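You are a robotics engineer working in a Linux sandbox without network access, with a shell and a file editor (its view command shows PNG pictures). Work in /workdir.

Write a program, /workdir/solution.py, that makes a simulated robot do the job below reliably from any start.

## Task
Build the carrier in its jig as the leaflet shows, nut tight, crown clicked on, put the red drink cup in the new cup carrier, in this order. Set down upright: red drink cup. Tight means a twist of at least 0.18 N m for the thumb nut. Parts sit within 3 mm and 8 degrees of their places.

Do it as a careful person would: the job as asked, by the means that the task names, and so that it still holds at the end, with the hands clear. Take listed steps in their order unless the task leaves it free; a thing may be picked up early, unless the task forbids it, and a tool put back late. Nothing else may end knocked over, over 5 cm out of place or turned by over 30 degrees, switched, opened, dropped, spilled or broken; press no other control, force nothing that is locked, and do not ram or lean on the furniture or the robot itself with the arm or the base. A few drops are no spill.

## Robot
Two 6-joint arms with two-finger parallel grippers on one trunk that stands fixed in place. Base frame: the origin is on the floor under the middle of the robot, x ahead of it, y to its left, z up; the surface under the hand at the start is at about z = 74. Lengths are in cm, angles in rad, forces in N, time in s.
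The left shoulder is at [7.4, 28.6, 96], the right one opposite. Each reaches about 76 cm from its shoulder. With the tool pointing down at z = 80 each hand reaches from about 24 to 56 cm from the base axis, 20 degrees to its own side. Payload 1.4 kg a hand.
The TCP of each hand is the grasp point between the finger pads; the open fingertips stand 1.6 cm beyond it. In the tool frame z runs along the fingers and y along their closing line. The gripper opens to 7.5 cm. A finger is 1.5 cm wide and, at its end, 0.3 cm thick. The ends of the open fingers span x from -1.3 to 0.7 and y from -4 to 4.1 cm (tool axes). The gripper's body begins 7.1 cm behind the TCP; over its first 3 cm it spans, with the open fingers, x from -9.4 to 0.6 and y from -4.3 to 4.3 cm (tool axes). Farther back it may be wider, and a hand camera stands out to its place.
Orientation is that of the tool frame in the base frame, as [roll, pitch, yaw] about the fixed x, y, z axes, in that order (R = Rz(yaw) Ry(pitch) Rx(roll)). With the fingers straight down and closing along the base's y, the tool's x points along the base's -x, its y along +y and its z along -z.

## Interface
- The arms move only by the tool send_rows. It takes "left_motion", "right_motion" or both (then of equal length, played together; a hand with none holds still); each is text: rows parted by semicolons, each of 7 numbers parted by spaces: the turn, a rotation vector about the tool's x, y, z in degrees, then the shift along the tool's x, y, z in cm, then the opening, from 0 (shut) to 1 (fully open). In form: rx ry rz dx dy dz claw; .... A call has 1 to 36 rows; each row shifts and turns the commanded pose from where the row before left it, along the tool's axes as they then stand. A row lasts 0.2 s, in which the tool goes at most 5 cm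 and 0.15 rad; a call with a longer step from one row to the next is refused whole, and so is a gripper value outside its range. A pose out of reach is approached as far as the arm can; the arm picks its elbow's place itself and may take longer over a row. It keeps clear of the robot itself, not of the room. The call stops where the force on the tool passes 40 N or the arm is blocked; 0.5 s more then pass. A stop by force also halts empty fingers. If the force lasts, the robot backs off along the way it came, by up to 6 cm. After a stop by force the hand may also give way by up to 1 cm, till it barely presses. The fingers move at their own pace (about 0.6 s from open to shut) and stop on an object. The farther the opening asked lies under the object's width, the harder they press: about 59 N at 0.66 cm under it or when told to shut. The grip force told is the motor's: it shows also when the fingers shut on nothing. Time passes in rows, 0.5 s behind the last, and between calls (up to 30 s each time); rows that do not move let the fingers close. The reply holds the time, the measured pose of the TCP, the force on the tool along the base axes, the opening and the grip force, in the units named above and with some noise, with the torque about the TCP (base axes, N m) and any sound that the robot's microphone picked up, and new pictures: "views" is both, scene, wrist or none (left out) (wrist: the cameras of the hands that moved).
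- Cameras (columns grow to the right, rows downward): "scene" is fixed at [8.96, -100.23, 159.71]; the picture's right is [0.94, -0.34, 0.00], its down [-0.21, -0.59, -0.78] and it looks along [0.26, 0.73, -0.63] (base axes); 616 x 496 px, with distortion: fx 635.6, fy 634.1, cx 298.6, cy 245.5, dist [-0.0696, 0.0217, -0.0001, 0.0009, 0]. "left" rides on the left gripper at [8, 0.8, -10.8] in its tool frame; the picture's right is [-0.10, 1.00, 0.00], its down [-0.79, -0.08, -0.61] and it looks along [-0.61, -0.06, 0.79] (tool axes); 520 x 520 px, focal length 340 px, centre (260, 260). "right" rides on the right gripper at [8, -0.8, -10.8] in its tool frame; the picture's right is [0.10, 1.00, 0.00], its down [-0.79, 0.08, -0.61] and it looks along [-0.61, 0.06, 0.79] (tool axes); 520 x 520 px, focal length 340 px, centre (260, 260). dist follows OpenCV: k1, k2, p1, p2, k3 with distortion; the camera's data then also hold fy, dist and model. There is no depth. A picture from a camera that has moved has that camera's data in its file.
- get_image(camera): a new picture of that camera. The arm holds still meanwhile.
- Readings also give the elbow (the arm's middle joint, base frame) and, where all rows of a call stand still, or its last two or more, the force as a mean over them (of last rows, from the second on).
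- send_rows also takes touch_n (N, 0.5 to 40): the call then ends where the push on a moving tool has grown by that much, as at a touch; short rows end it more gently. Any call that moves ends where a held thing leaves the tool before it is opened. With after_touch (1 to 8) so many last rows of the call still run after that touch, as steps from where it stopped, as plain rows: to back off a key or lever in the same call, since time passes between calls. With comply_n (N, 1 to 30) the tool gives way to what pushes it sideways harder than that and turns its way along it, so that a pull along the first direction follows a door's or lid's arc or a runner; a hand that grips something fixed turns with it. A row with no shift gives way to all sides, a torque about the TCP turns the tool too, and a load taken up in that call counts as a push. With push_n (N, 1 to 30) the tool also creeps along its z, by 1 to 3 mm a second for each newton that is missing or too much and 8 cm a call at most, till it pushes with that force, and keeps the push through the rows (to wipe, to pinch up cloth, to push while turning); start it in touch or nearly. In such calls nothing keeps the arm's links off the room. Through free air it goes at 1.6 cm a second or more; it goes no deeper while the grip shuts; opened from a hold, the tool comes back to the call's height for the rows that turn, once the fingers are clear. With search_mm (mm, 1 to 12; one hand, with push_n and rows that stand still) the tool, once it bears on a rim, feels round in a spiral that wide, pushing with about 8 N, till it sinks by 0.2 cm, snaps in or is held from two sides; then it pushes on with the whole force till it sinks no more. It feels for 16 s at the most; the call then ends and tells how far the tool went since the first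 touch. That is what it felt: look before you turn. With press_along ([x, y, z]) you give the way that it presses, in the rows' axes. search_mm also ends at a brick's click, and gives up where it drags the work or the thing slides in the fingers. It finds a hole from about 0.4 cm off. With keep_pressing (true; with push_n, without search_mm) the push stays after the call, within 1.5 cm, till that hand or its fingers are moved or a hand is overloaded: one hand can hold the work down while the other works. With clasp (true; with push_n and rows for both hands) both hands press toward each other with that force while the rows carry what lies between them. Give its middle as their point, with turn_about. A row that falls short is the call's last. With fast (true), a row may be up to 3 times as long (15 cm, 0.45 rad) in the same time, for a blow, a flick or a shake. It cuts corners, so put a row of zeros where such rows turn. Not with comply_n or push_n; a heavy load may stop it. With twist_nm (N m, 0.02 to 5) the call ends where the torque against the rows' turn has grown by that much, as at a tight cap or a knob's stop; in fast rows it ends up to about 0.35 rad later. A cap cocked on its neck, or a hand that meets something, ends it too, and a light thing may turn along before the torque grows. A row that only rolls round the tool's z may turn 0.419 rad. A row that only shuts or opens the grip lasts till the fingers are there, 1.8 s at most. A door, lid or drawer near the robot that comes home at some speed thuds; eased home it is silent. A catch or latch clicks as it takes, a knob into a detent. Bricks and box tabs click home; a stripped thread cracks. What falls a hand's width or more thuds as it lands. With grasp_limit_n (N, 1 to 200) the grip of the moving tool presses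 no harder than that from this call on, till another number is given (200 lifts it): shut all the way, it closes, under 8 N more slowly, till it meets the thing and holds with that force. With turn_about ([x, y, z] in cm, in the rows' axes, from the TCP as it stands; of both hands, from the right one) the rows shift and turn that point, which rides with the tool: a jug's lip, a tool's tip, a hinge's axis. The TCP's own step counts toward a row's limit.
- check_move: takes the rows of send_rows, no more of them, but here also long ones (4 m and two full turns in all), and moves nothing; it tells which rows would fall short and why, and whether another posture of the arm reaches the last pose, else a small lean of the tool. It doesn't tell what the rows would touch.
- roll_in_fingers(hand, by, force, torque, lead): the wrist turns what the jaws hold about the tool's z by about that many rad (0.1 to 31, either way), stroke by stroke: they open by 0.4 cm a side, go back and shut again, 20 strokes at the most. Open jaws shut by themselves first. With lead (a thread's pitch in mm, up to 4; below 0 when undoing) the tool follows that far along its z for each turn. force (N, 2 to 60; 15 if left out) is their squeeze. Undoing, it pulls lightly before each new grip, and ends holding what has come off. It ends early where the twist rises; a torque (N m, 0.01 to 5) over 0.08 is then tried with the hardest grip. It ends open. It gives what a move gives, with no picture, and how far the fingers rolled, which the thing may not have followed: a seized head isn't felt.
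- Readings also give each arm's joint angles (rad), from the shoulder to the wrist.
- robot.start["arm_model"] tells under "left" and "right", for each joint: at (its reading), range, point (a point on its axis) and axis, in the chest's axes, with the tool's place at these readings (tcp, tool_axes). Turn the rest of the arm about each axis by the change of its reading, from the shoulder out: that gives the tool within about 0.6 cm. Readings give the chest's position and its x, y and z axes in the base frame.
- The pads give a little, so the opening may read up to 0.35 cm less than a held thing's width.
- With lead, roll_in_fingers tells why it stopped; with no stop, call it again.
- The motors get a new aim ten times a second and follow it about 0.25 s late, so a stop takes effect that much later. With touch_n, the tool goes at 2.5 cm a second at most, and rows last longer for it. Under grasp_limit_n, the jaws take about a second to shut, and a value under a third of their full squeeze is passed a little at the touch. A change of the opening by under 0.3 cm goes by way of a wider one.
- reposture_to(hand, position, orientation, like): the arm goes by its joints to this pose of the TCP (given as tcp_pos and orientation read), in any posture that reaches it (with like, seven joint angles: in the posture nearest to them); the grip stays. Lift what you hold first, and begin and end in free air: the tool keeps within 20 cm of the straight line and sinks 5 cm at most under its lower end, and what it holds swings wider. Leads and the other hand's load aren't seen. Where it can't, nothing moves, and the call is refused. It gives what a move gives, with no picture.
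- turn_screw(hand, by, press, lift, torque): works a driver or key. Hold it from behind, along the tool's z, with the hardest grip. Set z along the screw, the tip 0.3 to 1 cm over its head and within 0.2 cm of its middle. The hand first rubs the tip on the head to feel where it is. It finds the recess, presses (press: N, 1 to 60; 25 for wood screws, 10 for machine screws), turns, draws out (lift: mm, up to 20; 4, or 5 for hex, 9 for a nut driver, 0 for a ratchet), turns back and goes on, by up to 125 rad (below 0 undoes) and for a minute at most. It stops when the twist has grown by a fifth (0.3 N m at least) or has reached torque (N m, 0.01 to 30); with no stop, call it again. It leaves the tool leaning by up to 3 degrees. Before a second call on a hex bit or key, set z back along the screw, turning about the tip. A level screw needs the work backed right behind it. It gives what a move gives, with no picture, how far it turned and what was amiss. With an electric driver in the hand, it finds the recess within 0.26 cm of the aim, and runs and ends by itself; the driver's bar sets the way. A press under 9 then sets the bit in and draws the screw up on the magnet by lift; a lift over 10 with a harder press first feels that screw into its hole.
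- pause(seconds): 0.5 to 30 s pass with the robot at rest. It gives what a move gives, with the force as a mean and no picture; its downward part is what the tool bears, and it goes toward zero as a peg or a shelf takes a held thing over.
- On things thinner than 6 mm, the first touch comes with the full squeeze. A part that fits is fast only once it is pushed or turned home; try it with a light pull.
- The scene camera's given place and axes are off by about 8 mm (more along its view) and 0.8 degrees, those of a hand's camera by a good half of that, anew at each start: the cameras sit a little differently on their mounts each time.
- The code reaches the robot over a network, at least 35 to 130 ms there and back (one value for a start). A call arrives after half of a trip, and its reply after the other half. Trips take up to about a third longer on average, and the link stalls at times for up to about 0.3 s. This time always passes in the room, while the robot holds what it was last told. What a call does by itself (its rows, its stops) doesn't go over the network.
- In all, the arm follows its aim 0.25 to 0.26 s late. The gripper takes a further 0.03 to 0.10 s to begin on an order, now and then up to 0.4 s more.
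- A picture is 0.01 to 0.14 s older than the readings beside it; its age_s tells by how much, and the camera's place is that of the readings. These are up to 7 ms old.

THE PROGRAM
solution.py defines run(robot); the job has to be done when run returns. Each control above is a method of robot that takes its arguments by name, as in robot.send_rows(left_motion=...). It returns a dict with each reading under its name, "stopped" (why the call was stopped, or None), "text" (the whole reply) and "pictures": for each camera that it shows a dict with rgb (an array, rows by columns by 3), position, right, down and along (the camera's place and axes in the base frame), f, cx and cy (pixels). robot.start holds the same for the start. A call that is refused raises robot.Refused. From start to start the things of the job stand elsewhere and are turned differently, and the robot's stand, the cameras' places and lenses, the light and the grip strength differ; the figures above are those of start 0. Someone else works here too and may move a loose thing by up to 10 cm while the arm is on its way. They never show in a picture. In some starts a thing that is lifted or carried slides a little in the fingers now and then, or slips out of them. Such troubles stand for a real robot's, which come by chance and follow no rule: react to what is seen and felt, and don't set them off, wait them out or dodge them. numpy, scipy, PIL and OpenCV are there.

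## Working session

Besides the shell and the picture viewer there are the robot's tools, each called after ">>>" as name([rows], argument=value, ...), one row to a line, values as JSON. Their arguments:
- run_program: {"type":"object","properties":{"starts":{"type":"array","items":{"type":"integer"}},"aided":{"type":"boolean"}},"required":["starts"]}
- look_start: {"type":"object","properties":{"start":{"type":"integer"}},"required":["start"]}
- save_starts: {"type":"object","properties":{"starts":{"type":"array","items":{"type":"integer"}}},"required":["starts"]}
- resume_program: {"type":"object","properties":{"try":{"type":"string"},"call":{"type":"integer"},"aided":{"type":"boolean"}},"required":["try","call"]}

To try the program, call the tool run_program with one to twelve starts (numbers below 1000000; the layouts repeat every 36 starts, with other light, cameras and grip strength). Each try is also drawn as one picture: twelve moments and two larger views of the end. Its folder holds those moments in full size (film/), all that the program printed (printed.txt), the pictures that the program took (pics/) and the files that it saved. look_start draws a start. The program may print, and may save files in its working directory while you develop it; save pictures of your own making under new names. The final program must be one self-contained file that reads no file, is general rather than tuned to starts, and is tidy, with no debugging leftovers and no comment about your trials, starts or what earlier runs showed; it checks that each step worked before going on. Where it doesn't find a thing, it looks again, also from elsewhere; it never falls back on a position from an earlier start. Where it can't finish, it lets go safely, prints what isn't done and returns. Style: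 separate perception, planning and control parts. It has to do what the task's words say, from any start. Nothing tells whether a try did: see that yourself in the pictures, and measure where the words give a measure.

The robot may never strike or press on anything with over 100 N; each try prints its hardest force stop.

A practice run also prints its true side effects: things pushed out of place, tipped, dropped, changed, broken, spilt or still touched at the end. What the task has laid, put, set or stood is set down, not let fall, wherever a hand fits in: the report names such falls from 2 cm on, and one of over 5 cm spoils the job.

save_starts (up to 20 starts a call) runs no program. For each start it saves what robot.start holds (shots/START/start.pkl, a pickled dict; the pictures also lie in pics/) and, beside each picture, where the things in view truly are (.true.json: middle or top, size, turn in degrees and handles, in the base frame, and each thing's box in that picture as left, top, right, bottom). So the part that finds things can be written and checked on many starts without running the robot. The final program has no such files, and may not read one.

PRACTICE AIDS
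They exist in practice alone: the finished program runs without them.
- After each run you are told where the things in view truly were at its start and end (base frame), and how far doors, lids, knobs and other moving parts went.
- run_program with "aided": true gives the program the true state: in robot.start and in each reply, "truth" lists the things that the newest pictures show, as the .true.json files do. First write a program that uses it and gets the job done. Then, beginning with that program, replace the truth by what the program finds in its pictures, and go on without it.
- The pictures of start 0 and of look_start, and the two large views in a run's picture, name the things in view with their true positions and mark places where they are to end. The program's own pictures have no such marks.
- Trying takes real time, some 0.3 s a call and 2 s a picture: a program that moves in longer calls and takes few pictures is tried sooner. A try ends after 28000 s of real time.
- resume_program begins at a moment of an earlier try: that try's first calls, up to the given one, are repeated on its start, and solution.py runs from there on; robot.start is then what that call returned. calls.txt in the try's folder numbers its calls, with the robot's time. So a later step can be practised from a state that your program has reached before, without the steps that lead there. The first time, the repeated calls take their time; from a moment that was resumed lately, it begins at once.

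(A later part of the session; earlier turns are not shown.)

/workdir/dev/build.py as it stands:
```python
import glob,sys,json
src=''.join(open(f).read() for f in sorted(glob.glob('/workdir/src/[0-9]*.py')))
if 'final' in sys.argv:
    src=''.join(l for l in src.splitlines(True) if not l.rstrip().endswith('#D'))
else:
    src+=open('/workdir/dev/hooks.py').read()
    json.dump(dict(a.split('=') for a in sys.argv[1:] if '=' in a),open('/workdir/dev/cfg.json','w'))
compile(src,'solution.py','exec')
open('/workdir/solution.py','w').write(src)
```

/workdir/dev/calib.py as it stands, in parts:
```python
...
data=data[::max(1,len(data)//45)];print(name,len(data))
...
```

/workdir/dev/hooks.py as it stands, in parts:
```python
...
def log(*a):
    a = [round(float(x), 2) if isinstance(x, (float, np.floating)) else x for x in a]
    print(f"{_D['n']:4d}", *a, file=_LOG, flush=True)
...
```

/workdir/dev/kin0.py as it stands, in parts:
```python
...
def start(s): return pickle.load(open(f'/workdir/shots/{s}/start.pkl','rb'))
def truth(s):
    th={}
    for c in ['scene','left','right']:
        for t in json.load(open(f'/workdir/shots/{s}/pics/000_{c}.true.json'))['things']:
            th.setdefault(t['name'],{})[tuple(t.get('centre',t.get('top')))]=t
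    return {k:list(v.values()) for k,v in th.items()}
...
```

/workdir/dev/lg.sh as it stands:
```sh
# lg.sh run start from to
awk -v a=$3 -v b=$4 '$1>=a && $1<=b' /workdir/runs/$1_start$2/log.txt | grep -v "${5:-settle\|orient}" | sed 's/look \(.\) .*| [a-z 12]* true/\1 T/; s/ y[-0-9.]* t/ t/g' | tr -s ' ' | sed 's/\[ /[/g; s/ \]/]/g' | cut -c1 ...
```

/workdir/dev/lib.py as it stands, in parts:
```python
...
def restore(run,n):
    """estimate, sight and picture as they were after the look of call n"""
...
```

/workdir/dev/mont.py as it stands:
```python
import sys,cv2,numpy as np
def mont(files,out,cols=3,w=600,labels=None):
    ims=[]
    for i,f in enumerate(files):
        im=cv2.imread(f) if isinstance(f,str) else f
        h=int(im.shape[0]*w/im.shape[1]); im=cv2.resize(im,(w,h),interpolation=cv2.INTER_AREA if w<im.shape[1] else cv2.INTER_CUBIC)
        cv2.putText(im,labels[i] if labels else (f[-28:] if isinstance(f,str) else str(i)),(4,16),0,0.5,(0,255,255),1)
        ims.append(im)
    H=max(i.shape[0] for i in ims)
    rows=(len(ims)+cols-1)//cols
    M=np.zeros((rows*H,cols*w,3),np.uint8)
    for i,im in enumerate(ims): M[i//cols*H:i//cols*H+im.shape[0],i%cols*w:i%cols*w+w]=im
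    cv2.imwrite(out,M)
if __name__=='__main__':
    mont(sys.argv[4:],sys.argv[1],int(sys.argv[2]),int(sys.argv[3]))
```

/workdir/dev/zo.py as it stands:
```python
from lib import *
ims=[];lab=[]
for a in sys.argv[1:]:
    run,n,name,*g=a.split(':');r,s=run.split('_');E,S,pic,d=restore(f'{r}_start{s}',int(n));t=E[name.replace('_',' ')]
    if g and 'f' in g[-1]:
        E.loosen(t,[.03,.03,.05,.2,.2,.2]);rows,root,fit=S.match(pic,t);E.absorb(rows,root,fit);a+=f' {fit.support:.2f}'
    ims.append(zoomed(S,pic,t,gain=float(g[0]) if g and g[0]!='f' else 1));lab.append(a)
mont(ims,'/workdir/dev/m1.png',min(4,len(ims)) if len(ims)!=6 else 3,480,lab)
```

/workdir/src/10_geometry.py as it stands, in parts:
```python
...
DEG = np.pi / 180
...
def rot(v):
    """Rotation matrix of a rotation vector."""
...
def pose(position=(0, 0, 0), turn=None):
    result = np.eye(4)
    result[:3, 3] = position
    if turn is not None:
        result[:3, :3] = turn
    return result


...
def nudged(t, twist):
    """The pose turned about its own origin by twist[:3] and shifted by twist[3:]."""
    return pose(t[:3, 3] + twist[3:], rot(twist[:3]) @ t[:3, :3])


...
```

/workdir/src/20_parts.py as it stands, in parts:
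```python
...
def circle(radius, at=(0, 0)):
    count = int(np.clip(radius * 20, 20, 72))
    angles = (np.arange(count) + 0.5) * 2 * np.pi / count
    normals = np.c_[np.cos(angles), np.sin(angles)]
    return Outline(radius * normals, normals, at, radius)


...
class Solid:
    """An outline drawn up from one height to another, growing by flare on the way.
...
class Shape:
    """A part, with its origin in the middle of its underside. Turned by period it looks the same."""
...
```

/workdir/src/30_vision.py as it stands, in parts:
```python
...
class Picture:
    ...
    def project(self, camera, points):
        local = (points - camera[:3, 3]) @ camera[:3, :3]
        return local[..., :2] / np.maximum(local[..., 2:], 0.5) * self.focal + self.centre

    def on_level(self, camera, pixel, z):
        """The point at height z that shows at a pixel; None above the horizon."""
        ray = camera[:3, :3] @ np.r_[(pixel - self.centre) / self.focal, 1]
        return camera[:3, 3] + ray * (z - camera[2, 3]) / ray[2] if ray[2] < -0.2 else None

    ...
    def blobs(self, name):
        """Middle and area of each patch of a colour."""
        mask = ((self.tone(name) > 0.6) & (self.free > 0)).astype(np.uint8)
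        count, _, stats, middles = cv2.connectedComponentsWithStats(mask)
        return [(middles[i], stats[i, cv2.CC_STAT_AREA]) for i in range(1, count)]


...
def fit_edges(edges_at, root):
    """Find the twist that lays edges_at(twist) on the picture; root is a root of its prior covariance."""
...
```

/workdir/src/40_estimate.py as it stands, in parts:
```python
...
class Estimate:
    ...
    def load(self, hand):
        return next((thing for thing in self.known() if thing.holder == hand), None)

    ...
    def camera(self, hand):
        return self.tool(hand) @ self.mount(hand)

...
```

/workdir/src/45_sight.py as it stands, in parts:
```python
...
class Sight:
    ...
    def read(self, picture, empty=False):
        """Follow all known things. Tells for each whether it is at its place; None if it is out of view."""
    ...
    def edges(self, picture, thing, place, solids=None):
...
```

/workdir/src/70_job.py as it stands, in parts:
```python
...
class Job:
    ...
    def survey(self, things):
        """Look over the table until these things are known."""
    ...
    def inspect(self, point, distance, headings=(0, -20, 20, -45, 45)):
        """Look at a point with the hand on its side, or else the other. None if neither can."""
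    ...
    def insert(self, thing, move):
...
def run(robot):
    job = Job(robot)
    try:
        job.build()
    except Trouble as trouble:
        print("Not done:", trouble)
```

>>> run_program(starts=[1], aided=true)

```text
start 1: the program ran to its end; ended at 226 s after 168 calls; force stops 0; side effects: none; picture: runs/019_start1/film.png
truly, at the start (base frame, cm): carrier jig middle [44.5, 10.0, 74.8], turned -90.0 degrees; carrier sole middle [53.7, 44.6, 77.7], turned -105.0 degrees; ballast weight middle [41.8, 47.3, 75.7], turned -105.0 degrees; sensor magnet middle [30.3, 14.8, 75.0], turned 28.0 degrees; sensor magnet middle [28.6, 28.7, 75.0], turned -100.0 degrees; carrier shell middle [50.5, 31.2, 77.2], turned -105.0 degrees; washer middle [37.5, -6.6, 76.2], turned -85.0 degrees; thumb nut middle [29.2, 6.7, 74.8], turned -139.0 degrees; carrier crown middle [52.1, -8.2, 77.0], turned -77.0 degrees; red drink cup middle [42.5, -26.3, 78.1], turned -169.0 degrees; new cup carrier top [52.1, -8.2, 77.8], turned -77.0 degrees; crown parts board middle [44.8, -9.5, 75.0], turned -85.0 degrees; sole parts board middle [47.3, 39.1, 74.6], turned -105.0 degrees
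truly, at the end (base frame, cm): carrier jig middle [44.5, 10.0, 74.8], turned -90.0 degrees; carrier sole middle [53.7, 44.6, 77.7], turned -105.0 degrees; ballast weight middle [41.8, 47.3, 75.7], turned -105.0 degrees; sensor magnet middle [30.3, 14.8, 75.0], turned 28.0 degrees; sensor magnet middle [28.6, 28.7, 75.0], turned -100.0 degrees; carrier shell middle [50.5, 31.2, 77.2], turned -105.0 degrees; washer middle [37.5, -6.6, 76.2], turned -85.0 degrees; thumb nut middle [29.2, 6.7, 74.8], turned -139.0 degrees; carrier crown middle [52.1, -8.2, 77.0], turned -77.0 degrees; red drink cup middle [42.5, -26.3, 78.1], turned -169.0 degrees; new cup carrier top [52.1, -8.2, 77.8], turned -77.0 degrees; crown parts board middle [44.8, -9.5, 75.0], turned -85.0 degrees; sole parts board middle [47.3, 39.1, 74.6], turned -105.0 degrees
```

```bash
cd /workdir; python3 - <<'EOF'
import pickle,numpy as np
np.set_printoptions(precision=2,suppress=True,linewidth=170)
o=pickle.load(open('runs/019_start1/steps.pkl','rb'))
for i in (0,1,4,8):
    h,p,step,rows,r=o[i];print(h,p,step,rows,'dq',r[0,9:])
    for x in r: print('  ',x[:6],x[6:9].round(1))
for h,p,step,rows,r in o: print(h,p,step,rows,'last',r[-1,6:9].round(1),'sd last5',r[3:,6:9].std(0).round(2),'sd diff',np.diff(r[3:,6:9],axis=0).std(0).round(2))
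EOF
```

```text
left (40, 3, 88) 0.2 1 dq [ 0.    0.04  0.38 -0.42  0.    0.  ]
   [-0.12  1.34  0.99 -1.46  0.9   0.73] [ 0.5 -0.3  0.7]
   [-0.12  1.27  1.2  -1.36  0.9   0.73] [ 1.5 -1.   0.9]
   [-0.12  1.32  1.16 -1.38  0.9   0.73] [ 1.4 -0.9  1.2]
   [-0.12  1.38  1.3  -1.5   0.9   0.73] [ 1.5 -1.   2.2]
   [-0.12  1.44  0.96 -1.4   0.9   0.73] [ 0.7 -0.4  1.2]
   [-0.12  1.38  0.62 -1.29  0.9   0.73] [-0.2  0.3 -0.5]
   [-0.12  1.45  0.73 -1.13  0.79  0.73] [ 0.9 -0.4  0.3]
   [-0.12  1.52  0.5  -1.13  0.79  0.73] [ 0.   0.2 -0.1]
left (40, 3, 88) 0.2 3 dq [ 0.    0.04  0.38 -0.42  0.    0.  ]
   [-0.12 -1.43  0.65 -1.2   0.79  0.95] [ 0.3 -0.1  0. ]
   [-0.12 -1.38  0.8  -1.1   0.79  0.95] [ 1.2 -0.8  0.9]
   [-0.01 -1.33  0.88 -1.06  0.79  0.95] [ 2.3 -0.5  1.5]
   [-0.12 -1.28  1.01 -1.13  0.79  0.83] [ 2.4 -0.9  2.5]
   [-0.12 -1.22  0.9  -1.26  0.79  0.83] [ 1.7 -0.4  2.5]
   [-0.12 -1.16  0.85 -1.27  0.79  0.83] [ 1.6 -0.3  2.8]
   [-0.01 -1.09  1.19 -1.39  0.73  0.83] [ 2.7 -0.8  4.6]
   [-0.12 -1.03  1.41 -1.5   0.73  0.83] [ 3.2 -1.3  6. ]
left (50, 15, 88) 0.2 1 dq [ 0.    0.06  0.36 -0.41  0.    0.  ]
   [-0.09 -2.6   1.46 -1.32  0.85 -0.67] [ 0.4 -0.2 -2.2]
   [-0.09 -2.53  1.64 -1.39  0.85 -0.67] [ 1.1 -0.4 -1. ]
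   [-0.09 -2.47  1.36 -1.23  0.85 -0.67] [ 0.5 -0.2 -1.7]
   [-0.09 -2.4   1.12 -1.12  0.85 -0.67] [-0.  -0.  -2.2]
   [-0.09 -2.33  1.45 -1.24  0.85 -0.61] [ 1.1 -0.4 -0.2]
   [-0.09 -2.25  1.27 -1.24  0.85 -0.61] [ 0.3 -0.1 -0.4]
   [-0.09 -2.17  0.96 -1.13  0.85 -0.61] [-0.5  0.2 -1.2]
   [-0.09 -2.09  1.22 -1.12  0.85 -0.61] [ 0.8 -0.3  0.6]
right (42, -8, 88) 0.2 1 dq [ 0.    0.06  0.35 -0.41  0.    0.  ]
   [ 0.58  1.82  0.15 -0.53  0.97  0.72] [-1.6 -1.1 -1.6]
   [ 0.58  1.89  0.21 -0.65  0.97  0.72] [-1.7 -1.2 -0.9]
   [ 0.47  1.85  0.32 -0.66  0.97  0.6 ] [-1.8 -0.2 -0.7]
   [ 0.47  1.75  0.53 -0.72  0.97  0.6 ] [-1.3  0.1 -0.6]
   [ 0.47  1.83  0.28 -0.72  0.97  0.6 ] [-2.2 -0.4 -1. ]
   [ 0.47  1.79  0.37 -0.78  0.97  0.6 ] [-2.1 -0.3 -0.8]
   [ 0.41  1.76  0.63 -0.94  0.97  0.6 ] [-1.9  0.3  0. ]
   [ 0.41  1.56  0.71 -0.94  0.97  0.6 ] [-1.8  0.3 -1.1]
left (40, 3, 88) 0.2 1 last [ 0.   0.2 -0.1] sd last5 [0.63 0.49 0.97] sd diff [0.85 0.63 0.93]
left (40, 3, 88) 0.2 3 last [ 3.2 -1.3  6. ] sd last5 [0.61 0.37 1.42] sd diff [0.69 0.45 0.75]
left (40, 3, 88) 0.1 1 last [ 2.3 -1.9  2.4] sd last5 [0.42 0.34 0.41] sd diff [0.59 0.48 0.72]
left (40, 3, 88) 0.4 2 last [ 3.1 -2.8  8.9] sd last5 [0.79 0.59 2.02] sd diff [0.67 0.54 0.9 ]
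left (50, 15, 88) 0.2 1 last [ 0.8 -0.3  0.6] sd last5 [0.58 0.19 0.97] sd diff [1.03 0.34 1.24]
left (50, 15, 88) 0.2 3 last [-0.7 -0.1  1.2] sd last5 [0.6  0.2  0.32] sd diff [1.07 0.36 0.4 ]
left (50, 15, 88) 0.1 1 last [-0.   0.4  2.6] sd last5 [0.24 0.08 0.48] sd diff [0.49 0.16 0.97]
left (50, 15, 88) 0.4 2 last [-0.8  0.5  1.8] sd last5 [0.5  0.16 0.64] sd diff [0.75 0.25 0.89]
right (42, -8, 88) 0.2 1 last [-1.8  0.3 -1.1] sd last5 [0.33 0.31 0.39] sd diff [0.47 0.41 0.71]
right (42, -8, 88) 0.2 3 last [1.1 2.1 6. ] sd last5 [0.66 0.39 1.59] sd diff [0.36 0.21 0.6 ]
right (42, -8, 88) 0.1 1 last [ 0.7 -0.3 -0.1] sd last5 [0.44 0.19 0.72] sd diff [0.37 0.15 0.34]
right (42, -8, 88) 0.4 2 last [ 4.7  2.9 14.9] sd last5 [0.53 0.31 1.94] sd diff [0.37 0.22 0.51]
right (40, -22, 88) 0.2 1 last [-1.2 -0.8 -3.8] sd last5 [0.26 0.04 0.29] sd diff [0.35 0.05 0.44]
right (40, -22, 88) 0.2 3 last [ 0.1 -0.2 -0.8] sd last5 [0.25 0.13 0.24] sd diff [0.52 0.14 0.35]
right (40, -22, 88) 0.1 1 last [ 0.8 -0.5 -0.4] sd last5 [0.36 0.05 0.24] sd diff [0.58 0.08 0.34]
right (40, -22, 88) 0.4 2 last [ 1.2  1.1 -0. ] sd last5 [0.64 0.33 0.4 ] sd diff [0.86 0.25 0.56]
```

```bash
cd /workdir; ls runs | tr '\n' ' '; cat dev/scr/near.py; cat dev/kin0.py | sed -n 1,25p; python3 - <<'EOF'
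import sys; sys.path.insert(0,'/workdir/dev')
import kin0,numpy as np
for s in range(36):
    tr=kin0.truth(s)
    o=[f"{k.split()[-1]} z{x['centre'][2]} t{x['tilt']}" for k,v in tr.items() for x in v if x.get('tilt',0)>1.5 and 'leaflet' not in k and 'new' not in k]
    if o: print(s,o)
EOF
```

```text
002_start1 004_start6 005_start0 006_start5 007_start18 007_start25 007_start26 007_start3 007_start30 007_start33 007_start4 007_start9 008_start0 008_start1 008_start3 008_start4 009_start0 009_start1 010_start0 010_start1 010_start11 010_start5 011_start0 011_start1 011_start11 011_start5 012_start1 013_start1 014_start0 014_start1 014_start3 014_start5 015_start0 016_start0 017_start0 017_start1 017_start11 017_start5 018_start1 019_start1 arm=job.arms['right'];K=arm.kinematics;job.use('right');arm.anchor();T0=K.forward(arm.aim);out=[];rng=np.random.default_rng(1)
while len(out)<450:
    y=rng.uniform(-48,15);z=75.5+22*rng.uniform()**1.7;ang=np.arctan2(y+30,16);pit=rng.uniform(-30,25);yaw=rng.uniform(-110,110)
    R=rot((ang+yaw*DEG)*Z)@DOWN;R=rot(-pit*DEG*Y)@R
    Ts=[pose((x,y,z),R) for x in np.arange(34,12,-.75)]
    ok=K.room(K.solve(np.array(Ts)))>0
    if not ok[:12].all(): continue
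    Ts=Ts[:np.argmin(np.r_[ok,False])];rows=[];last=T0
    for T in Ts:
        s=inverse(last)@T;last=T;rows.append(' '.join(f'{v:.4f}' for v in [*rotvec(s)/DEG,*s[:3,3],1]))
    r=robot.check_move(right_motion=';'.join(rows));out.append((Ts,r['text']))
pickle.dump(out,open('near.pkl','wb'))
import numpy as np,pickle,json
from scipy.spatial.transform import Rotation as Rot
def rotm(v):
    t=np.linalg.norm(v)
    if t<1e-12: return np.eye(3)
    k=v/t;K=np.array([[0,-k[2],k[1]],[k[2],0,-k[0]],[-k[1],k[0],0]])
    return np.eye(3)+np.sin(t)*K+(1-np.cos(t))*K@K
def logm(R): return Rot.from_matrix(R).as_rotvec()
DOWN=np.diag([-1.,1,-1])
def ori(yaw=0,pitch=0): return rotm(np.array([0,0,np.radians(yaw)]))@rotm(np.array([0,-np.radians(pitch),0]))@DOWN
J=[0,1,3,4,5,6]
class Kin:
    def __init__(s,start,h):
        m=start['arm_model'][h]; c=np.array(start['chest position'])
        s.q0=np.array(m['at'])[J]; s.lim=np.array(m['range'])[J]
        s.pt=np.array(m['point'])[J]+c; s.ax=np.array(m['axis'])[J]; s.ax/=np.linalg.norm(s.ax,axis=1)[:,None]
        s.p0=np.array(m['tcp'])+c; s.R0=Rot.from_matrix(np.array(m['tool_axes']).T).as_matrix()
    def fk(s,q,full=False):
        R=np.eye(3);t=np.zeros(3);A=[];P=[]
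        for i in range(6):
            A.append(R@s.ax[i]);P.append(R@s.pt[i]+t)
            r=rotm(s.ax[i]*(q[i]-s.q0[i]))
            t=t+R@(s.pt[i]-r@s.pt[i]);R=R@r
        p=R@s.p0+t
        if full: return p,R@s.R0,np.array(A),np.array(P)
3 ['crown z76.7 t10']
6 ['crown z76.9 t13']
7 ['crown z76.7 t11']
10 ['crown z76.8 t12']
16 ['crown z76.6 t10']
18 ['nut z74.8 t180', 'crown z76.8 t12']
19 ['crown z76.5 t9']
21 ['crown z76.7 t12']
25 ['crown z76.6 t10']
27 ['crown z76.6 t9']
30 ['nut z75.2 t90', 'crown z76.5 t9']
34 ['crown z76.7 t12']
```

```bash
cd /workdir; cat > dev/scr/nutviews.py <<'EOF'
job.survey(list(job.estimate.things.values()))
tr=[x for r in [robot.start]+[robot.last] for x in (r.get('truth') or []) if isinstance(x,dict)]
import kin0
s=int(os.getcwd().split('start')[-1]) if 'start' in os.getcwd() else None
nut=job.estimate['nut']
log('nut',None if nut.pose is None else nut.pose[:3,3])
T=robot.start['truth']
if isinstance(T,dict): T=[x for v in T.values() for x in (v if isinstance(v,list) else [v])]
p=np.array([x['centre'] for x in T if x['name']=='thumb nut'][0]) if any(x['name']=='thumb nut' for x in T) else nut.pose[:3,3]
for d,h in ((30,(0,)),(22,(0,)),(22,(-45,)),(22,(45,)),(19,(-70,-60)),(19,(70,60))):
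    try: job.inspect(p,d,h)
    except Trouble as t: log(t)
EOF
python3 dev/build.py script=/workdir/dev/scr/nutviews.py; python3 - <<'EOF'
import sys; sys.path.insert(0,'/workdir/dev')
import kin0
for s in (18,30): print(kin0.truth(s)['thumb nut'])
EOF
```

```text
[{'name': 'thumb nut', 'centre': [31.5, -25.1, 74.8], 'size': [2.7, 2.7, 1.6], 'yaw': 153.0, 'tilt': 180, 'foot_top_z': [74.0, 75.6], 'box': [222, 84, 255, 121]}]
[{'name': 'thumb nut', 'centre': [42.2, -10.9, 75.2], 'size': [2.7, 2.7, 1.6], 'yaw': -57.0, 'tilt': 90, 'foot_top_z': [73.5, 77.0], 'box': [486, 257, 515, 277]}]
```

>>> run_program(starts=[18,30], aided=true)

```text
start 18: the program ran to its end; ended at 72 s after 32 calls; force stops 0; side effects: none; picture: runs/020_start18/film.png
truly, at the start (base frame, cm): carrier jig middle [49.5, -5.0, 74.8], turned -90.0 degrees; carrier sole middle [55.0, 25.2, 77.7], turned -86.0 degrees; ballast weight middle [42.8, 23.8, 75.7], turned -86.0 degrees; sensor magnet middle [37.2, -3.0, 75.0], turned 160.0 degrees; sensor magnet middle [32.6, 14.5, 75.0], turned -16.0 degrees; carrier shell middle [56.5, 11.5, 77.2], turned -86.0 degrees; washer middle [39.9, -18.4, 76.2], turned -94.0 degrees; thumb nut middle [31.5, -25.1, 74.8], turned 153.0 degrees; carrier crown middle [58.9, -29.6, 76.8], turned 94.0 degrees; red drink cup middle [41.8, -44.2, 78.1], turned -9.0 degrees; new cup carrier top [59.1, -29.6, 77.6], turned 94.0 degrees; crown parts board middle [46.7, -22.4, 75.0], turned -94.0 degrees; sole parts board middle [50.8, 17.9, 74.6], turned -86.0 degrees
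truly, at the end (base frame, cm): carrier jig middle [49.5, -5.0, 74.8], turned -90.0 degrees; carrier sole middle [55.0, 25.2, 77.7], turned -86.0 degrees; ballast weight middle [42.8, 23.8, 75.7], turned -86.0 degrees; sensor magnet middle [37.2, -3.0, 75.0], turned 160.0 degrees; sensor magnet middle [32.6, 14.5, 75.0], turned -16.0 degrees; carrier shell middle [56.5, 11.5, 77.2], turned -86.0 degrees; washer middle [39.9, -18.4, 76.2], turned -94.0 degrees; thumb nut middle [31.5, -25.1, 74.8], turned 153.0 degrees; carrier crown middle [58.9, -29.6, 76.8], turned 94.0 degrees; red drink cup middle [41.8, -44.2, 78.1], turned -9.0 degrees; new cup carrier top [59.1, -29.6, 77.6], turned 94.0 degrees; crown parts board middle [46.7, -22.4, 75.0], turned -94.0 degrees

start 30: the program ran to its end; ended at 76 s after 34 calls; force stops 0; side effects: none; picture: runs/020_start30/film.png
truly, at the start (base frame, cm): carrier jig middle [49.5, 15.0, 74.8], turned -90.0 degrees; carrier sole middle [52.8, 52.0, 77.7], turned -71.0 degrees; ballast weight middle [41.3, 47.6, 75.7], turned -71.0 degrees; sensor magnet middle [32.5, 37.1, 75.0], turned 169.0 degrees; sensor magnet middle [37.5, 18.7, 75.0], turned -80.0 degrees; carrier shell middle [57.6, 39.1, 77.2], turned -71.0 degrees; washer middle [47.5, -2.6, 76.2], turned -83.0 degrees; thumb nut middle [42.2, -10.9, 75.2], turned -57.0 degrees; carrier crown middle [68.6, -13.9, 76.5], turned -1.0 degrees; red drink cup middle [38.0, -24.8, 78.1], turned 115.0 degrees; new cup carrier top [68.6, -14.0, 77.3], turned -1.0 degrees; sole parts board middle [50.5, 43.9, 74.6], turned -71.0 degrees; crown parts board middle [54.9, -5.2, 75.0], turned -83.0 degrees
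truly, at the end (base frame, cm): carrier jig middle [49.5, 15.0, 74.8], turned -90.0 degrees; carrier sole middle [52.8, 52.0, 77.7], turned -71.0 degrees; ballast weight middle [41.3, 47.6, 75.7], turned -71.0 degrees; sensor magnet middle [32.5, 37.1, 75.0], turned 169.0 degrees; sensor magnet middle [37.5, 18.7, 75.0], turned -80.0 degrees; carrier shell middle [57.6, 39.1, 77.2], turned -71.0 degrees; washer middle [47.5, -2.6, 76.2], turned -83.0 degrees; thumb nut middle [42.2, -10.9, 75.2], turned -57.0 degrees; carrier crown middle [68.6, -13.9, 76.5], turned -1.0 degrees; new cup carrier top [68.6, -14.0, 77.3], turned -1.0 degrees; crown parts board middle [54.9, -5.2, 75.0], turned -83.0 degrees; sole parts board middle [50.5, 43.9, 74.6], turned -71.0 degrees
```

```bash
cd /workdir/dev; for s in 18 30; do grep -E "nut|Trou|no " ../runs/020_start$s/log.txt | cut -c1-100 | tail -9; done; cat > raw.py <<'EOF'
from lib import *
# raw.py run:n:x,y,z[:halfsize cm] ...  crops around a point given in the estimate's frame
ims=[];lab=[]
for a in sys.argv[1:]:
    run,n,p,*g=a.split(':');r,s=run.split('_');E,S,pic,d=restore(f'{r}_start{s}',int(n))
    P=np.array(list(map(float,p.split(','))));cam=E.camera(pic.hand);c=pic.project(cam,P);r=(float(g[0]) if g else 3)*pic.focal/np.linalg.norm(P-cam[:3,3]);z=180/r
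    M=np.array([[z,0,180-z*c[0]],[0,z,180-z*c[1]]])
    ims.append(cv2.warpAffine(pic.rgb[...,::-1].copy(),M,(360,360),flags=cv2.INTER_CUBIC));lab.append(a[:12])
mont(ims,'/workdir/dev/m1.png',min(4,len(ims)),360,lab)
EOF
ls ../runs/020_start18/ov | grep jpg | tail -6 | tr '\n' ' ';  ls ../runs/020_start30/ov | grep jpg | tail -6 | tr '\n' ' '
```

```text
  16   look r jig sold she mag1 mag2 was nut 
  18   look r jig mag1 was nut 
  20 nut [ 31.82 -24.94  73.98]
  22   look r jig cro cup mag1 was nut 
  24   look r jig mag1 was nut 
  26   look r was nut 
  28   look r mag1 was nut 
  30   look r was nut 
  32   look r mag1 nut 
  18   look r crod cup was nut 
  20   look r crod cup was nut 
  22 nut [ 41.26 -11.61  74.  ]
  24   look r jig crod cro was -nut 
  26 lost nut
0022.jpg 0024.jpg 0026.jpg 0028.jpg 0030.jpg 0032.jpg 0024.jpg 0026.jpg 0028.jpg 0030.jpg 0032.jpg 0034.jpg 
```

```bash
cd /workdir/dev; python3 raw.py 020_18:{22,24,26,32}:31.8,-24.9,74.8:2.5 020_30:{24,26,28,34}:42.2,-10.9,75.2:2.5
```

```text
(no output)
```

View /workdir/dev/m1.png

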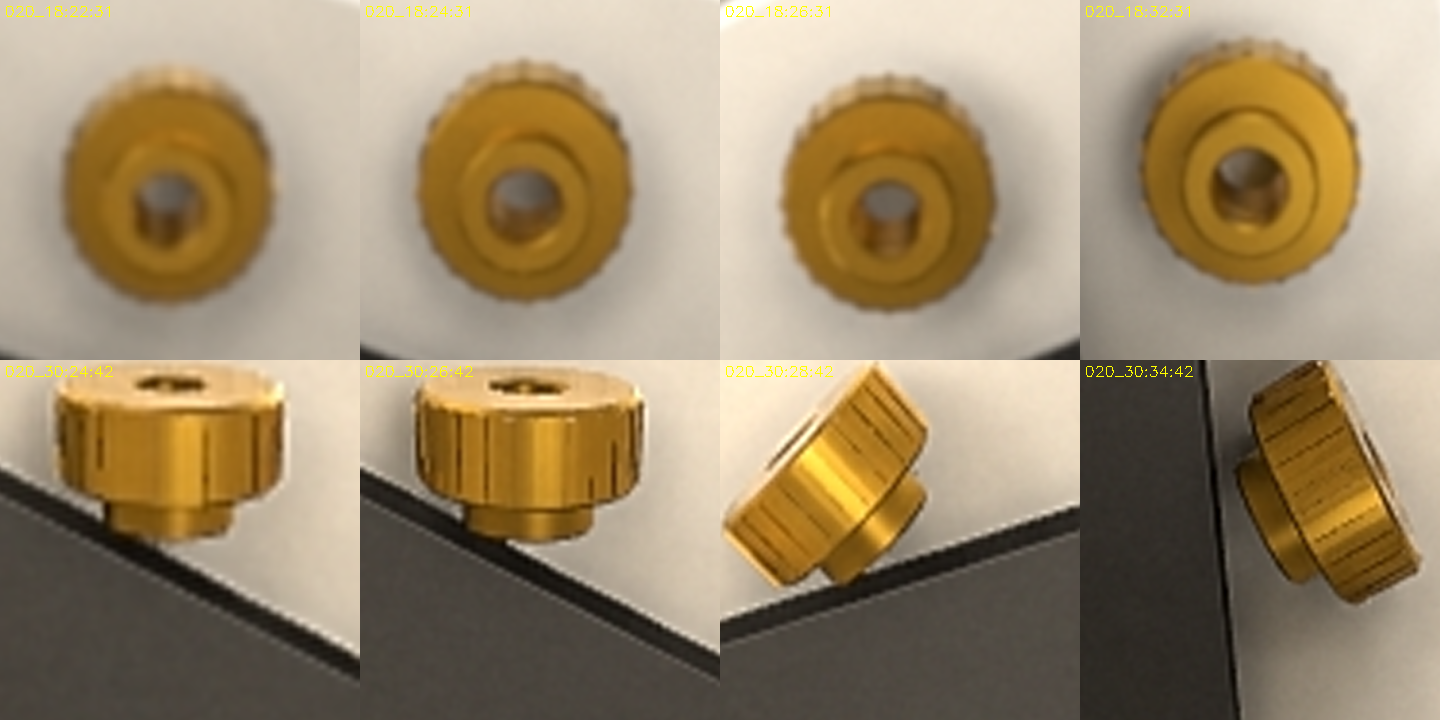

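```bash
cd /workdir/dev; cat calib.py; cat shapes_p.py | cut -c1-330 | grep -i -A1 "nut\|magnet"
```

```text
from lib import *
from shapes_p import B
name=sys.argv[1];runs=[r.split('/')[-1] for a in sys.argv[2:] for r in sorted(glob.glob(f'/workdir/runs/{a}_start*'))]
P0,make=B[name];keys=list(P0);p=np.array([P0[k] for k in keys],float);data=[]
for run in runs:
    for n in looks(run):
        S0=pickle.load(open(f'/workdir/runs/{run}/ov/{n:04d}.pkl','rb'))
        for nm in ([name] if name!='magnet' else ['magnet 1','magnet 2']):
            s=S0['thing '+nm]
            if s['pose'] is None or s['holder'] or s['misses']: continue
            E,S,pic,d=restore(run,n);t=E[nm]
            if np.linalg.norm(E.camera(pic.hand)[:3,3]-t.pose[:3,3])>22+1.6*t.shape.radius or not S.in_view(pic,t) or S.edges(pic,t,t.pose).share<.5: continue
            c=[x for x in d.get('truth',[]) if TN.get(x['name'])==name]
            if not c: continue
            x=min(c,key=lambda x:np.linalg.norm(t.pose[:2,3]-x['centre'][:2]))
            if x['tilt']>0 or np.linalg.norm(t.pose[:2,3]-x['centre'][:2])>2: continue
            cam=E.camera(pic.hand)[:3,3];q=t.pose[:3,3];z=x['foot_top_z'][0]
            t.pose=pose(cam+(q-cam)*(z-cam[2])/(q[2]-cam[2]),rot(heading(t.pose)*Z));pic.tones={};data.append([E,S,pic,t,t.pose.copy(),np.zeros(7),f'{run[:3]}_{run[9:]}:{n}'])
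data=data[::max(1,len(data)//45)];print(name,len(data))
sig=np.array([.4*DEG,.4*DEG,.1 if data[0][3].shape.period else 1e-4,.5,.5,.06,.25])
def raw(shape,P,cam):
    eye=apply(inverse(P),cam[:3,3]);cs=[c for s in shape.solids for c in s.contours(eye) if len(c[0]) and c[3]!='none']
    return apply(P,np.vstack([c[0] for c in cs]))
for it,reach in enumerate((3.5,3,2.5,2,2,2)):
    sh=make(**dict(zip(keys,p)));sh2=[make(**dict(zip(keys,p+1e-4*e))) for e in np.eye(len(p))]
    H=np.eye(len(p))/.15**2;g=(np.array(list(P0.values()))-p)/.15**2;keep=[];sup=[]
    for D in data:
        E,S,pic,t,Pn,u,_=D;t.shape=sh;P=nudged(Pn,u[:6]);t.pose=P;e=S.edges(pic,t,P);cam=e.camera
        if len(e.points)<10: keep.append(None);continue
        o,cl=e.measure(reach);A=e.slopes();r0=raw(sh,P,cam);idx=np.linalg.norm(e.points[:,None]-r0,axis=2).argmin(1)
        Jp=np.zeros((len(o),len(p)))
        for k,s2 in enumerate(sh2):
            r1=raw(s2,P,cam)
            if r1.shape==r0.shape and abs(r1-r0).max()<.01: Jp[:,k]=((r1-r0)[idx]/1e-4*A[:,3:6]).sum(1)
        res=o-A[:,6]*u[6];w=e.weights*cl*min(1,60/len(o))/.4**2/(1+(res/(reach/2))**2)**2
        Hu=A.T@(A*w[:,None])+np.diag(sig**-2.);gu=A.T@(w*res)-u/sig**2;C=Jp.T@(A*w[:,None]);Hi=np.linalg.inv(Hu)
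        H+=Jp.T@(Jp*w[:,None])-C@Hi@C.T;g+=Jp.T@(w*res)-C@Hi@gu;keep.append((Hi,gu,C))
        sup.append(((abs(res)<1.1)*ramp(cl,.1,.5))@e.weights**2/(e.weights**2).sum())
    dp=np.linalg.solve(H,g);p+=dp
    for D,k in zip(data,keep):
        if k: D[5]+=k[0]@(k[1]-k[2].T@dp)
U=np.array([D[5] for D in data])
print(' ',' '.join(f'{k}={v:.3f}({s*100:.1f})' for k,v,s in zip(keys,p,np.sqrt(np.diag(np.linalg.inv(H))))))
print('  support',np.percentile(sup,[5,25,50]),'dz',U[:,5].mean().round(3),U[:,5].std().round(3),'swell',U[:,6].mean().round(2))
sel=data[::max(1,len(data)//8)][:8]
mont([zoomed(D[1],D[2],D[3]) for D in sel],f'/workdir/dev/c_{name}.png',4,480,[D[6] for D in sel])
B['nut']=dict(R=1.34,z0=.7,z1=1.55,r=.44),lambda R,z0,z1,r:Shape([Solid(circle(0.8),0,0.7,None),Solid(circle(R),z0,z1,"gold",(Solid(circle(r),z0,z1,"any"),),creases=False)],1.3,1.6,colour="gold")
B['magnet']=dict(R=.81,z0=.1,z1=1.9),lambda R,z0,z1:Shape([Solid(circle(R),z0,z1,"red",creases=False)],.8,2.)
B['washer']=dict(R=1.61,z0=.03,z1=.4,r=.46),lambda R,z0,z1,r:Shape([Solid(circle(R),z0,z1,"green",(Solid(circle(r),z0,z1+.01,"any"),),creases=False)],1.6,.4)
```

```bash
cd /workdir/dev; cat > cal_nut.py <<'EOF'
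from lib import *
def make(z0,z1,r,rc,zc):
    return Shape([Solid(circle(rc),zc,z0,"any",(Solid(circle(r),-.1,1.6,"any"),),weight=0.8),Solid(circle(1.365),z0,z1,"gold",(Solid(circle(r),0,1.7,"any"),),creases=False)],1.35,1.6,colour="gold")
P0=dict(z0=.62,z1=1.56,r=.43,rc=.8,zc=0.0);keys=list(P0);p=np.array(list(P0.values()));data=[]
for run,ns,c in (('020_start18',range(22,33,2),(31.8,-24.9,74.8)),('020_start30',range(24,35,2),(42.2,-10.9,75.3))):
    for n in ns:
        E,S,pic,d=restore(run,n);t=E['nut'];t.shape=make(*p);best=None
        cam=E.camera(pic.hand);b=max(pic.blobs('gold'),key=lambda b:b[1]);c=pic.on_level(cam,b[0],c[2])
        for R in ([rot(np.pi*X)] if '18' in run else [rot(a*DEG*Z)@rot(np.pi/2*Y) for a in range(0,360,30)]):
            P=pose(c-R@[0,0,.95],R);t.pose=P
            f=fit_edges(lambda tw:S.edges(pic,t,nudged(P,tw)),np.diag([.1,.1,.25,.3,.3,.3]))
            if f and (best is None or f.merit>best[0].merit): best=f,nudged(P,f.twist)
        t.pose=best[1];data.append([E,S,pic,t,t.pose.copy(),np.zeros(7),f'{run[9:]}:{n}']);print(n,round(best[0].support,2),t.pose[:3,2],t.pose[:3,3])
src=open('calib.py').read();src=src[src.index('sig=np'):].replace("np.array([.4*DEG,.4*DEG,.1 if data[0][3].shape.period else 1e-4,.5,.5,.06,.25])","np.array([.03,.03,.03,.5,.5,.5,.25])").replace('-p)/.15**2;','-p)/.15**2;H[1,1]+=1e6;').replace("data[::max(1,len(data)//8)][:8]","[data[i] for i in (0,1,2,5,6,8,9,11)]");name='nut';exec(src)
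EOF
python3 cal_nut.py
```

```text
22 0.83 [ 0.06  0.02 -1.  ] [ 31.91 -25.03  75.74]
24 0.76 [ 0.06  0.01 -1.  ] [ 31.88 -25.08  75.79]
26 0.69 [ 0.11  0.   -0.99] [ 31.88 -25.15  75.69]
28 0.78 [ 0.06  0.02 -1.  ] [ 31.81 -25.13  75.82]
30 0.77 [ 0.06 -0.02 -1.  ] [ 31.87 -25.17  75.85]
32 0.75 [-0.08 -0.01 -1.  ] [ 31.97 -24.93  75.56]
24 0.66 [-0.83 -0.53 -0.19] [ 42.26 -11.01  75.53]
26 0.62 [-0.82 -0.55 -0.19] [ 42.22 -11.02  75.65]
28 0.7 [-0.84 -0.54 -0.07] [ 42.24 -11.1   75.03]
30 0.69 [0.85 0.52 0.13] [ 40.4  -12.23  75.43]
32 0.73 [-0.86 -0.51  0.03] [ 42.14 -11.13  75.21]
34 0.68 [-0.85 -0.52 -0.07] [ 42.18 -11.11  75.45]
  z0=0.514(0.8) z1=1.560(0.1) r=0.465(0.4) rc=0.784(0.4) zc=-0.007(0.9)
  support [0.56 0.71 0.75] dz -0.001 0.154 swell -0.1
```

View /workdir/dev/c_nut.png

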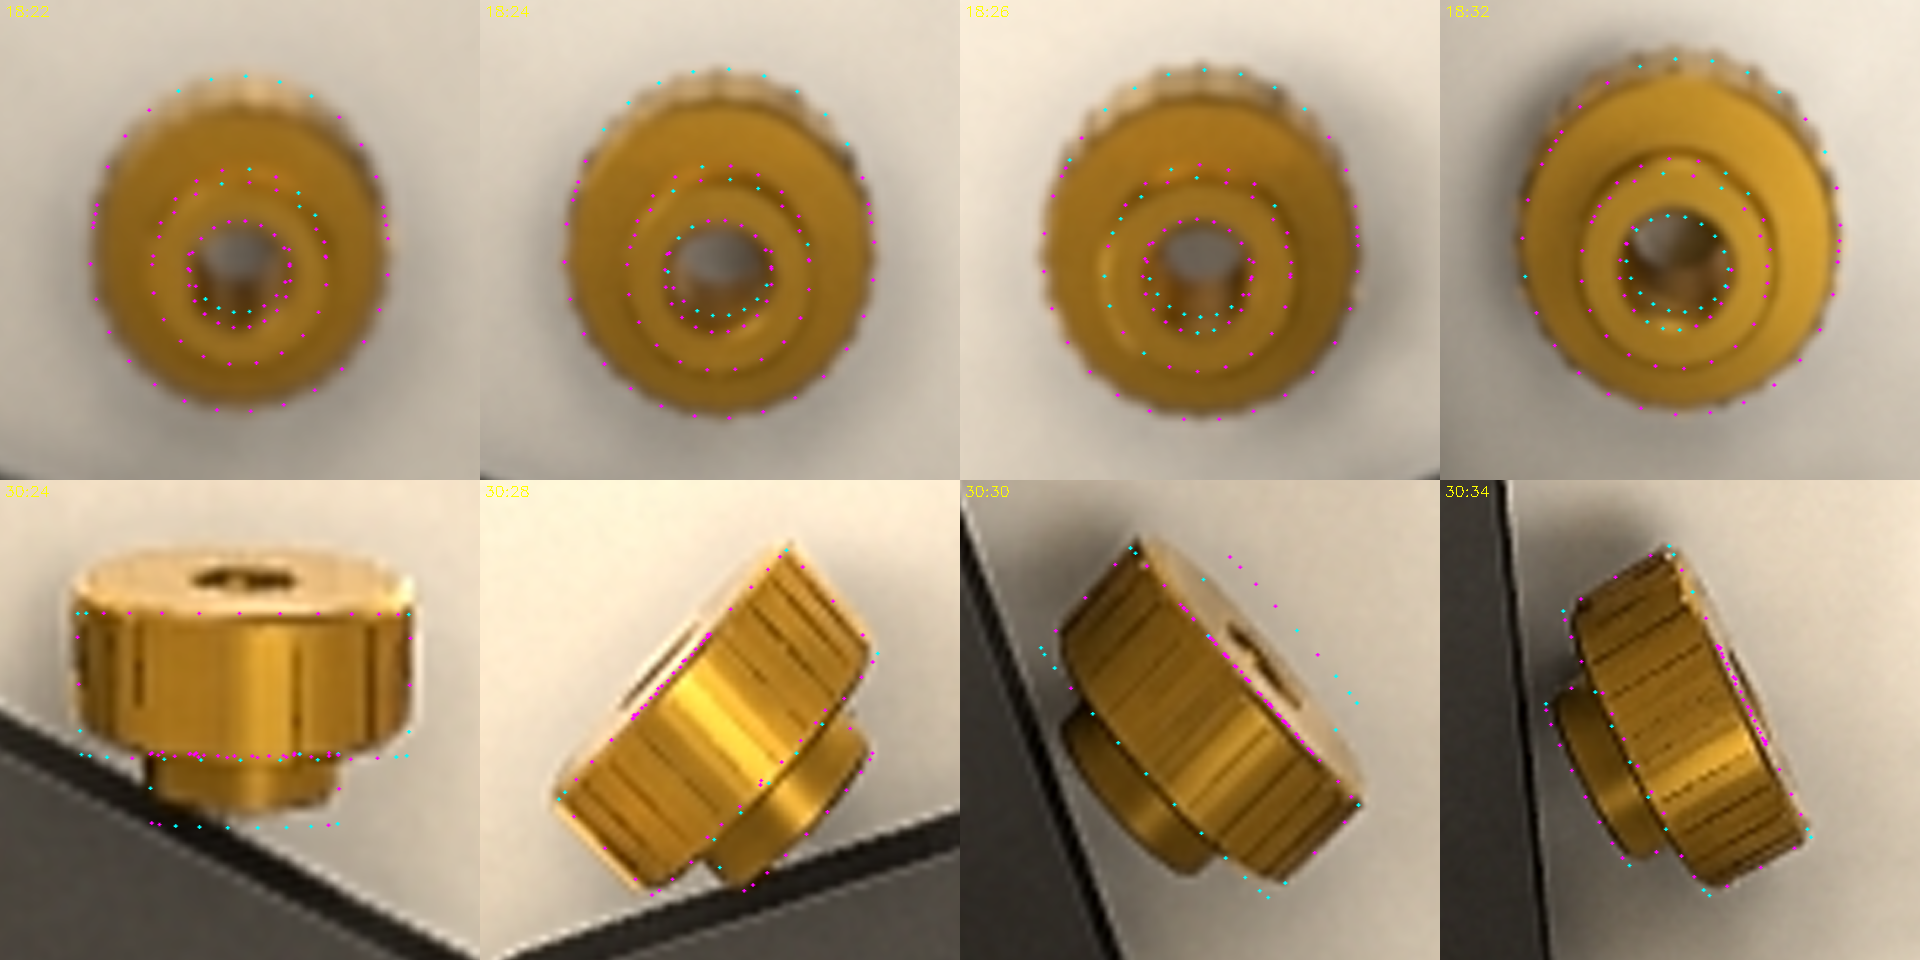

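```bash
cd /workdir/dev; bash lg.sh 017 1 233 256; python3 zo.py 017_1:{235,236,246,252}:washer 2>&1 | tail -1; ls ../runs/017_start1/ov | grep -E "02[345].*jpg" | tr '\n' ' '
```

```text
 233 l T [0. -0.1 3.6] t0 est [-0.02 -0.15 3.58] t0.2
 233 released [-0.53 -0.59 -0.33] 0.22
 233 tied True
 233 ===== washer clock 389 real 400
 233 move washer left 2.45 3.0
 235 l T [-7. -16.6 2.2] t0 est [-6.97 -16.73 2.21] t0.0
 236 l T [-7. -16.6 2.2] t0 est [-6.95 -16.73 2.22] t0.0
 236 TROUBLE the washer is not as it was
 240 l T [-7. -16.6 2.2] t0 est [-6.71 -17.03 1.55] t0.9
 240 move washer left 3.12 3.0
 242 l T [-7. -16.6 2.2] t0 est [-6.95 -16.77 2.22] t0.0
 244 l T [-7. -16.6 2.2] t0 est [-6.96 -16.76 2.22] t0.0
 246 l T [-7. -16.6 2.2] t0 est [-6.96 -16.76 2.22] t0.0
 253 l T [-7. -16.6 2.2] t0 est [-6.96 -16.75 2.21] t0.0
 253 before grip [0.62 -1.14 3.55] [0.4 0.4 1.5]
 254 gripped 3.97 [-0.7 2.1 1.9]
 254 TROUBLE the fingers missed the washer
FileNotFoundError: [Errno 2] No such file or directory: '/workdir/runs/017_start1/ov/0252.pkl'
0023.jpg 0025.jpg 0233.jpg 0235.jpg 0236.jpg 0240.jpg 0242.jpg 0244.jpg 0246.jpg 0253.jpg 0258.jpg 
```

```bash
cd /workdir/dev; grep -E "^ *(23[56]|24[0-9]|25[0-4]) " ../runs/017_start1/log.txt | cut -c1-90 | grep -v "true \[" ; grep -E "^ *(23[56]|240) .*look" ../runs/017_start1/log.txt | cut -c1-70; python3 zo.py 017_1:{235,236,246,253}:washer:2
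```

```text
 236 TROUBLE the washer is not as it was
 240 move washer left 3.12 3.0
 246    settle [ -2.69   4.37 -12.24] 0.96
 247    settle [-1.77  3.3  -5.29] 0.94
 248    settle [ 0.05  1.46 -3.19] 0.37
 249    settle [ 2.41 -3.24  1.18] 0.78
 250    settle [-3.24  2.7  -4.32] 0.79
 253 before grip [ 0.62 -1.14  3.55] [0.4 0.4 1.5]
 254 gripped 3.97 [-0.7  2.1  1.9]
 254 TROUBLE the fingers missed the washer
 235   look l jig -crod -was | washer true [ -7.  -16.6   2.2] y5.0 t0
 236   look l jig crod cup -was | washer true [ -7.  -16.6   2.2] y5.0
 240   look l crod she cro cup was | washer true [ -7.  -16.6   2.2] y
```

View /workdir/dev/m1.png

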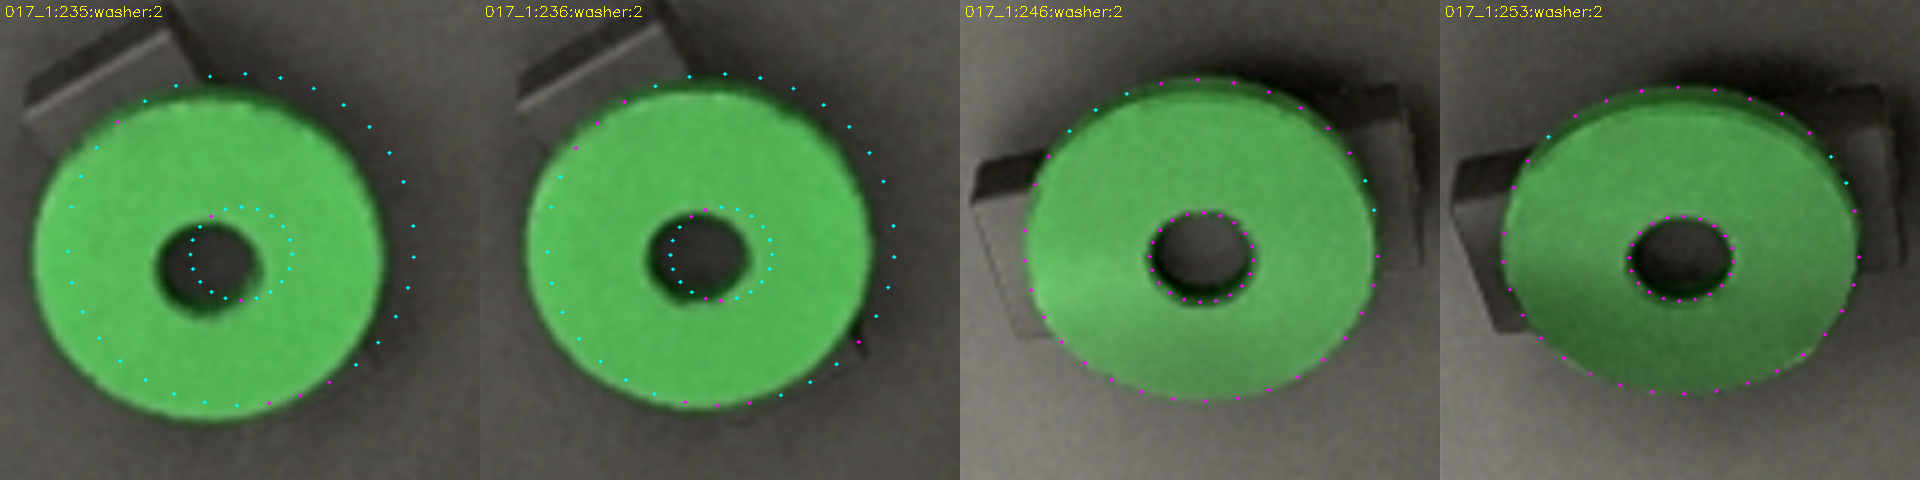

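```bash
cd /workdir/dev; for s in 0 1 5 11; do grep gripped ../runs/017_start$s/log.txt | awk '{printf "%s ",$3}'; echo; done; bash lg.sh 017 5 525 548; python3 - <<'EOF'
import sys; sys.path.insert(0,'/workdir/dev')
import ex
for s in (0,1,5,11):
    L=ex.load(f'017_start{s}')
    for n,k,r in L[::-1]:
        t=r.get('truth') or []
        c=[x for x in t if x['name'] in('red drink cup','carrier crown')]
        if len(c)==2: print(s,[(x['centre'],x['tilt']) for x in c]);break
print([k for k in r if k not in('pictures',)])
EOF
```

```text
2.12 5.16 1.44 1.44 0.36 3.04 2.56 0.84 0.52 
2.12 5.16 1.45 1.45 0.35 3.97 3.02 2.52 0.9 0.43 
2.13 5.15 1.43 1.43 0.36 3.04 3.07 2.52 0.86 0.44 
2.12 5.15 1.45 1.45 0.38 3.05 2.55 0.95 0.47 
 525 gripped 0.44 [0.6 0.5 3.1]
 526 r T [-0.5 -37.9 4.2] t2 est [0.5 -38.23 4.01] t2.0
 528 r T [-1.2 -38. 5.7] t3 est [-0.22 -38.3 5.49] t4.1
 530 r T [-0.2 -0.4 15.1] t2 est [-0.06 -0.3 14.92] t1.1
 532 r T [-0.7 -0.4 12.1] t1 est [-0.54 -0.25 11.89] t2.0
 532 ===== over cup clock 1002 real 1066
 534 r T [-0.4 -0.1 11.6] t2 est [-0.3 0. 11.42] t1.2
 539 hover [3.94 2.07 21.12] [1. 0.6 -2.7]
 540 lowered [3. 1.33 6.37] [4.7 4.1 -0.8]
 541 r T [0.3 -0.1 11.7] t4 est [0.4 0.04 11.49] t0.7
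 541 seen [3.9 0.77 6.45]
 542 down [3.05 0.74 -0.32] [0.5 -0.5 4.4]
 543 r T [0.3 -0.2 11.1] t4 est [0.39 0.04 10.93] t0.7
 543 seen [3.66 0.76 0.79]
 547 r T [0.4 0. 11.] t0 est [0.36 -0.07 10.89] t1.6
 547 released [3.62 0.28 0.42] 1.58
 547 tied True
 548 END clock 1031 real 1103
0 [([39.5, 0.1, 80.0], 0), ([39.6, 0.2, 85.0], 0)]
1 [([44.5, 10.0, 80.0], 0), ([44.8, 10.2, 85.0], 0)]
5 [([49.5, 5.0, 80.0], 0), ([49.9, 5.0, 85.0], 0)]
11 [([44.4, -5.0, 80.0], 0), ([44.6, -4.8, 85.0], 0)]
['stopped', 'text', 'clock', 'left_tcp_pos', 'left_orientation', 'left_force', 'left_torque', 'left_width', 'left_grip_force', 'left_joint angles', 'left_elbow', 'right_tcp_pos', 'right_orientation', 'right_force', 'right_torque', 'right_width', 'right_grip_force', 'right_joint angles', 'right_elbow', "right joints allow a turn about the tool's z of", 'chest position', 'chest axes', 'truth']
```

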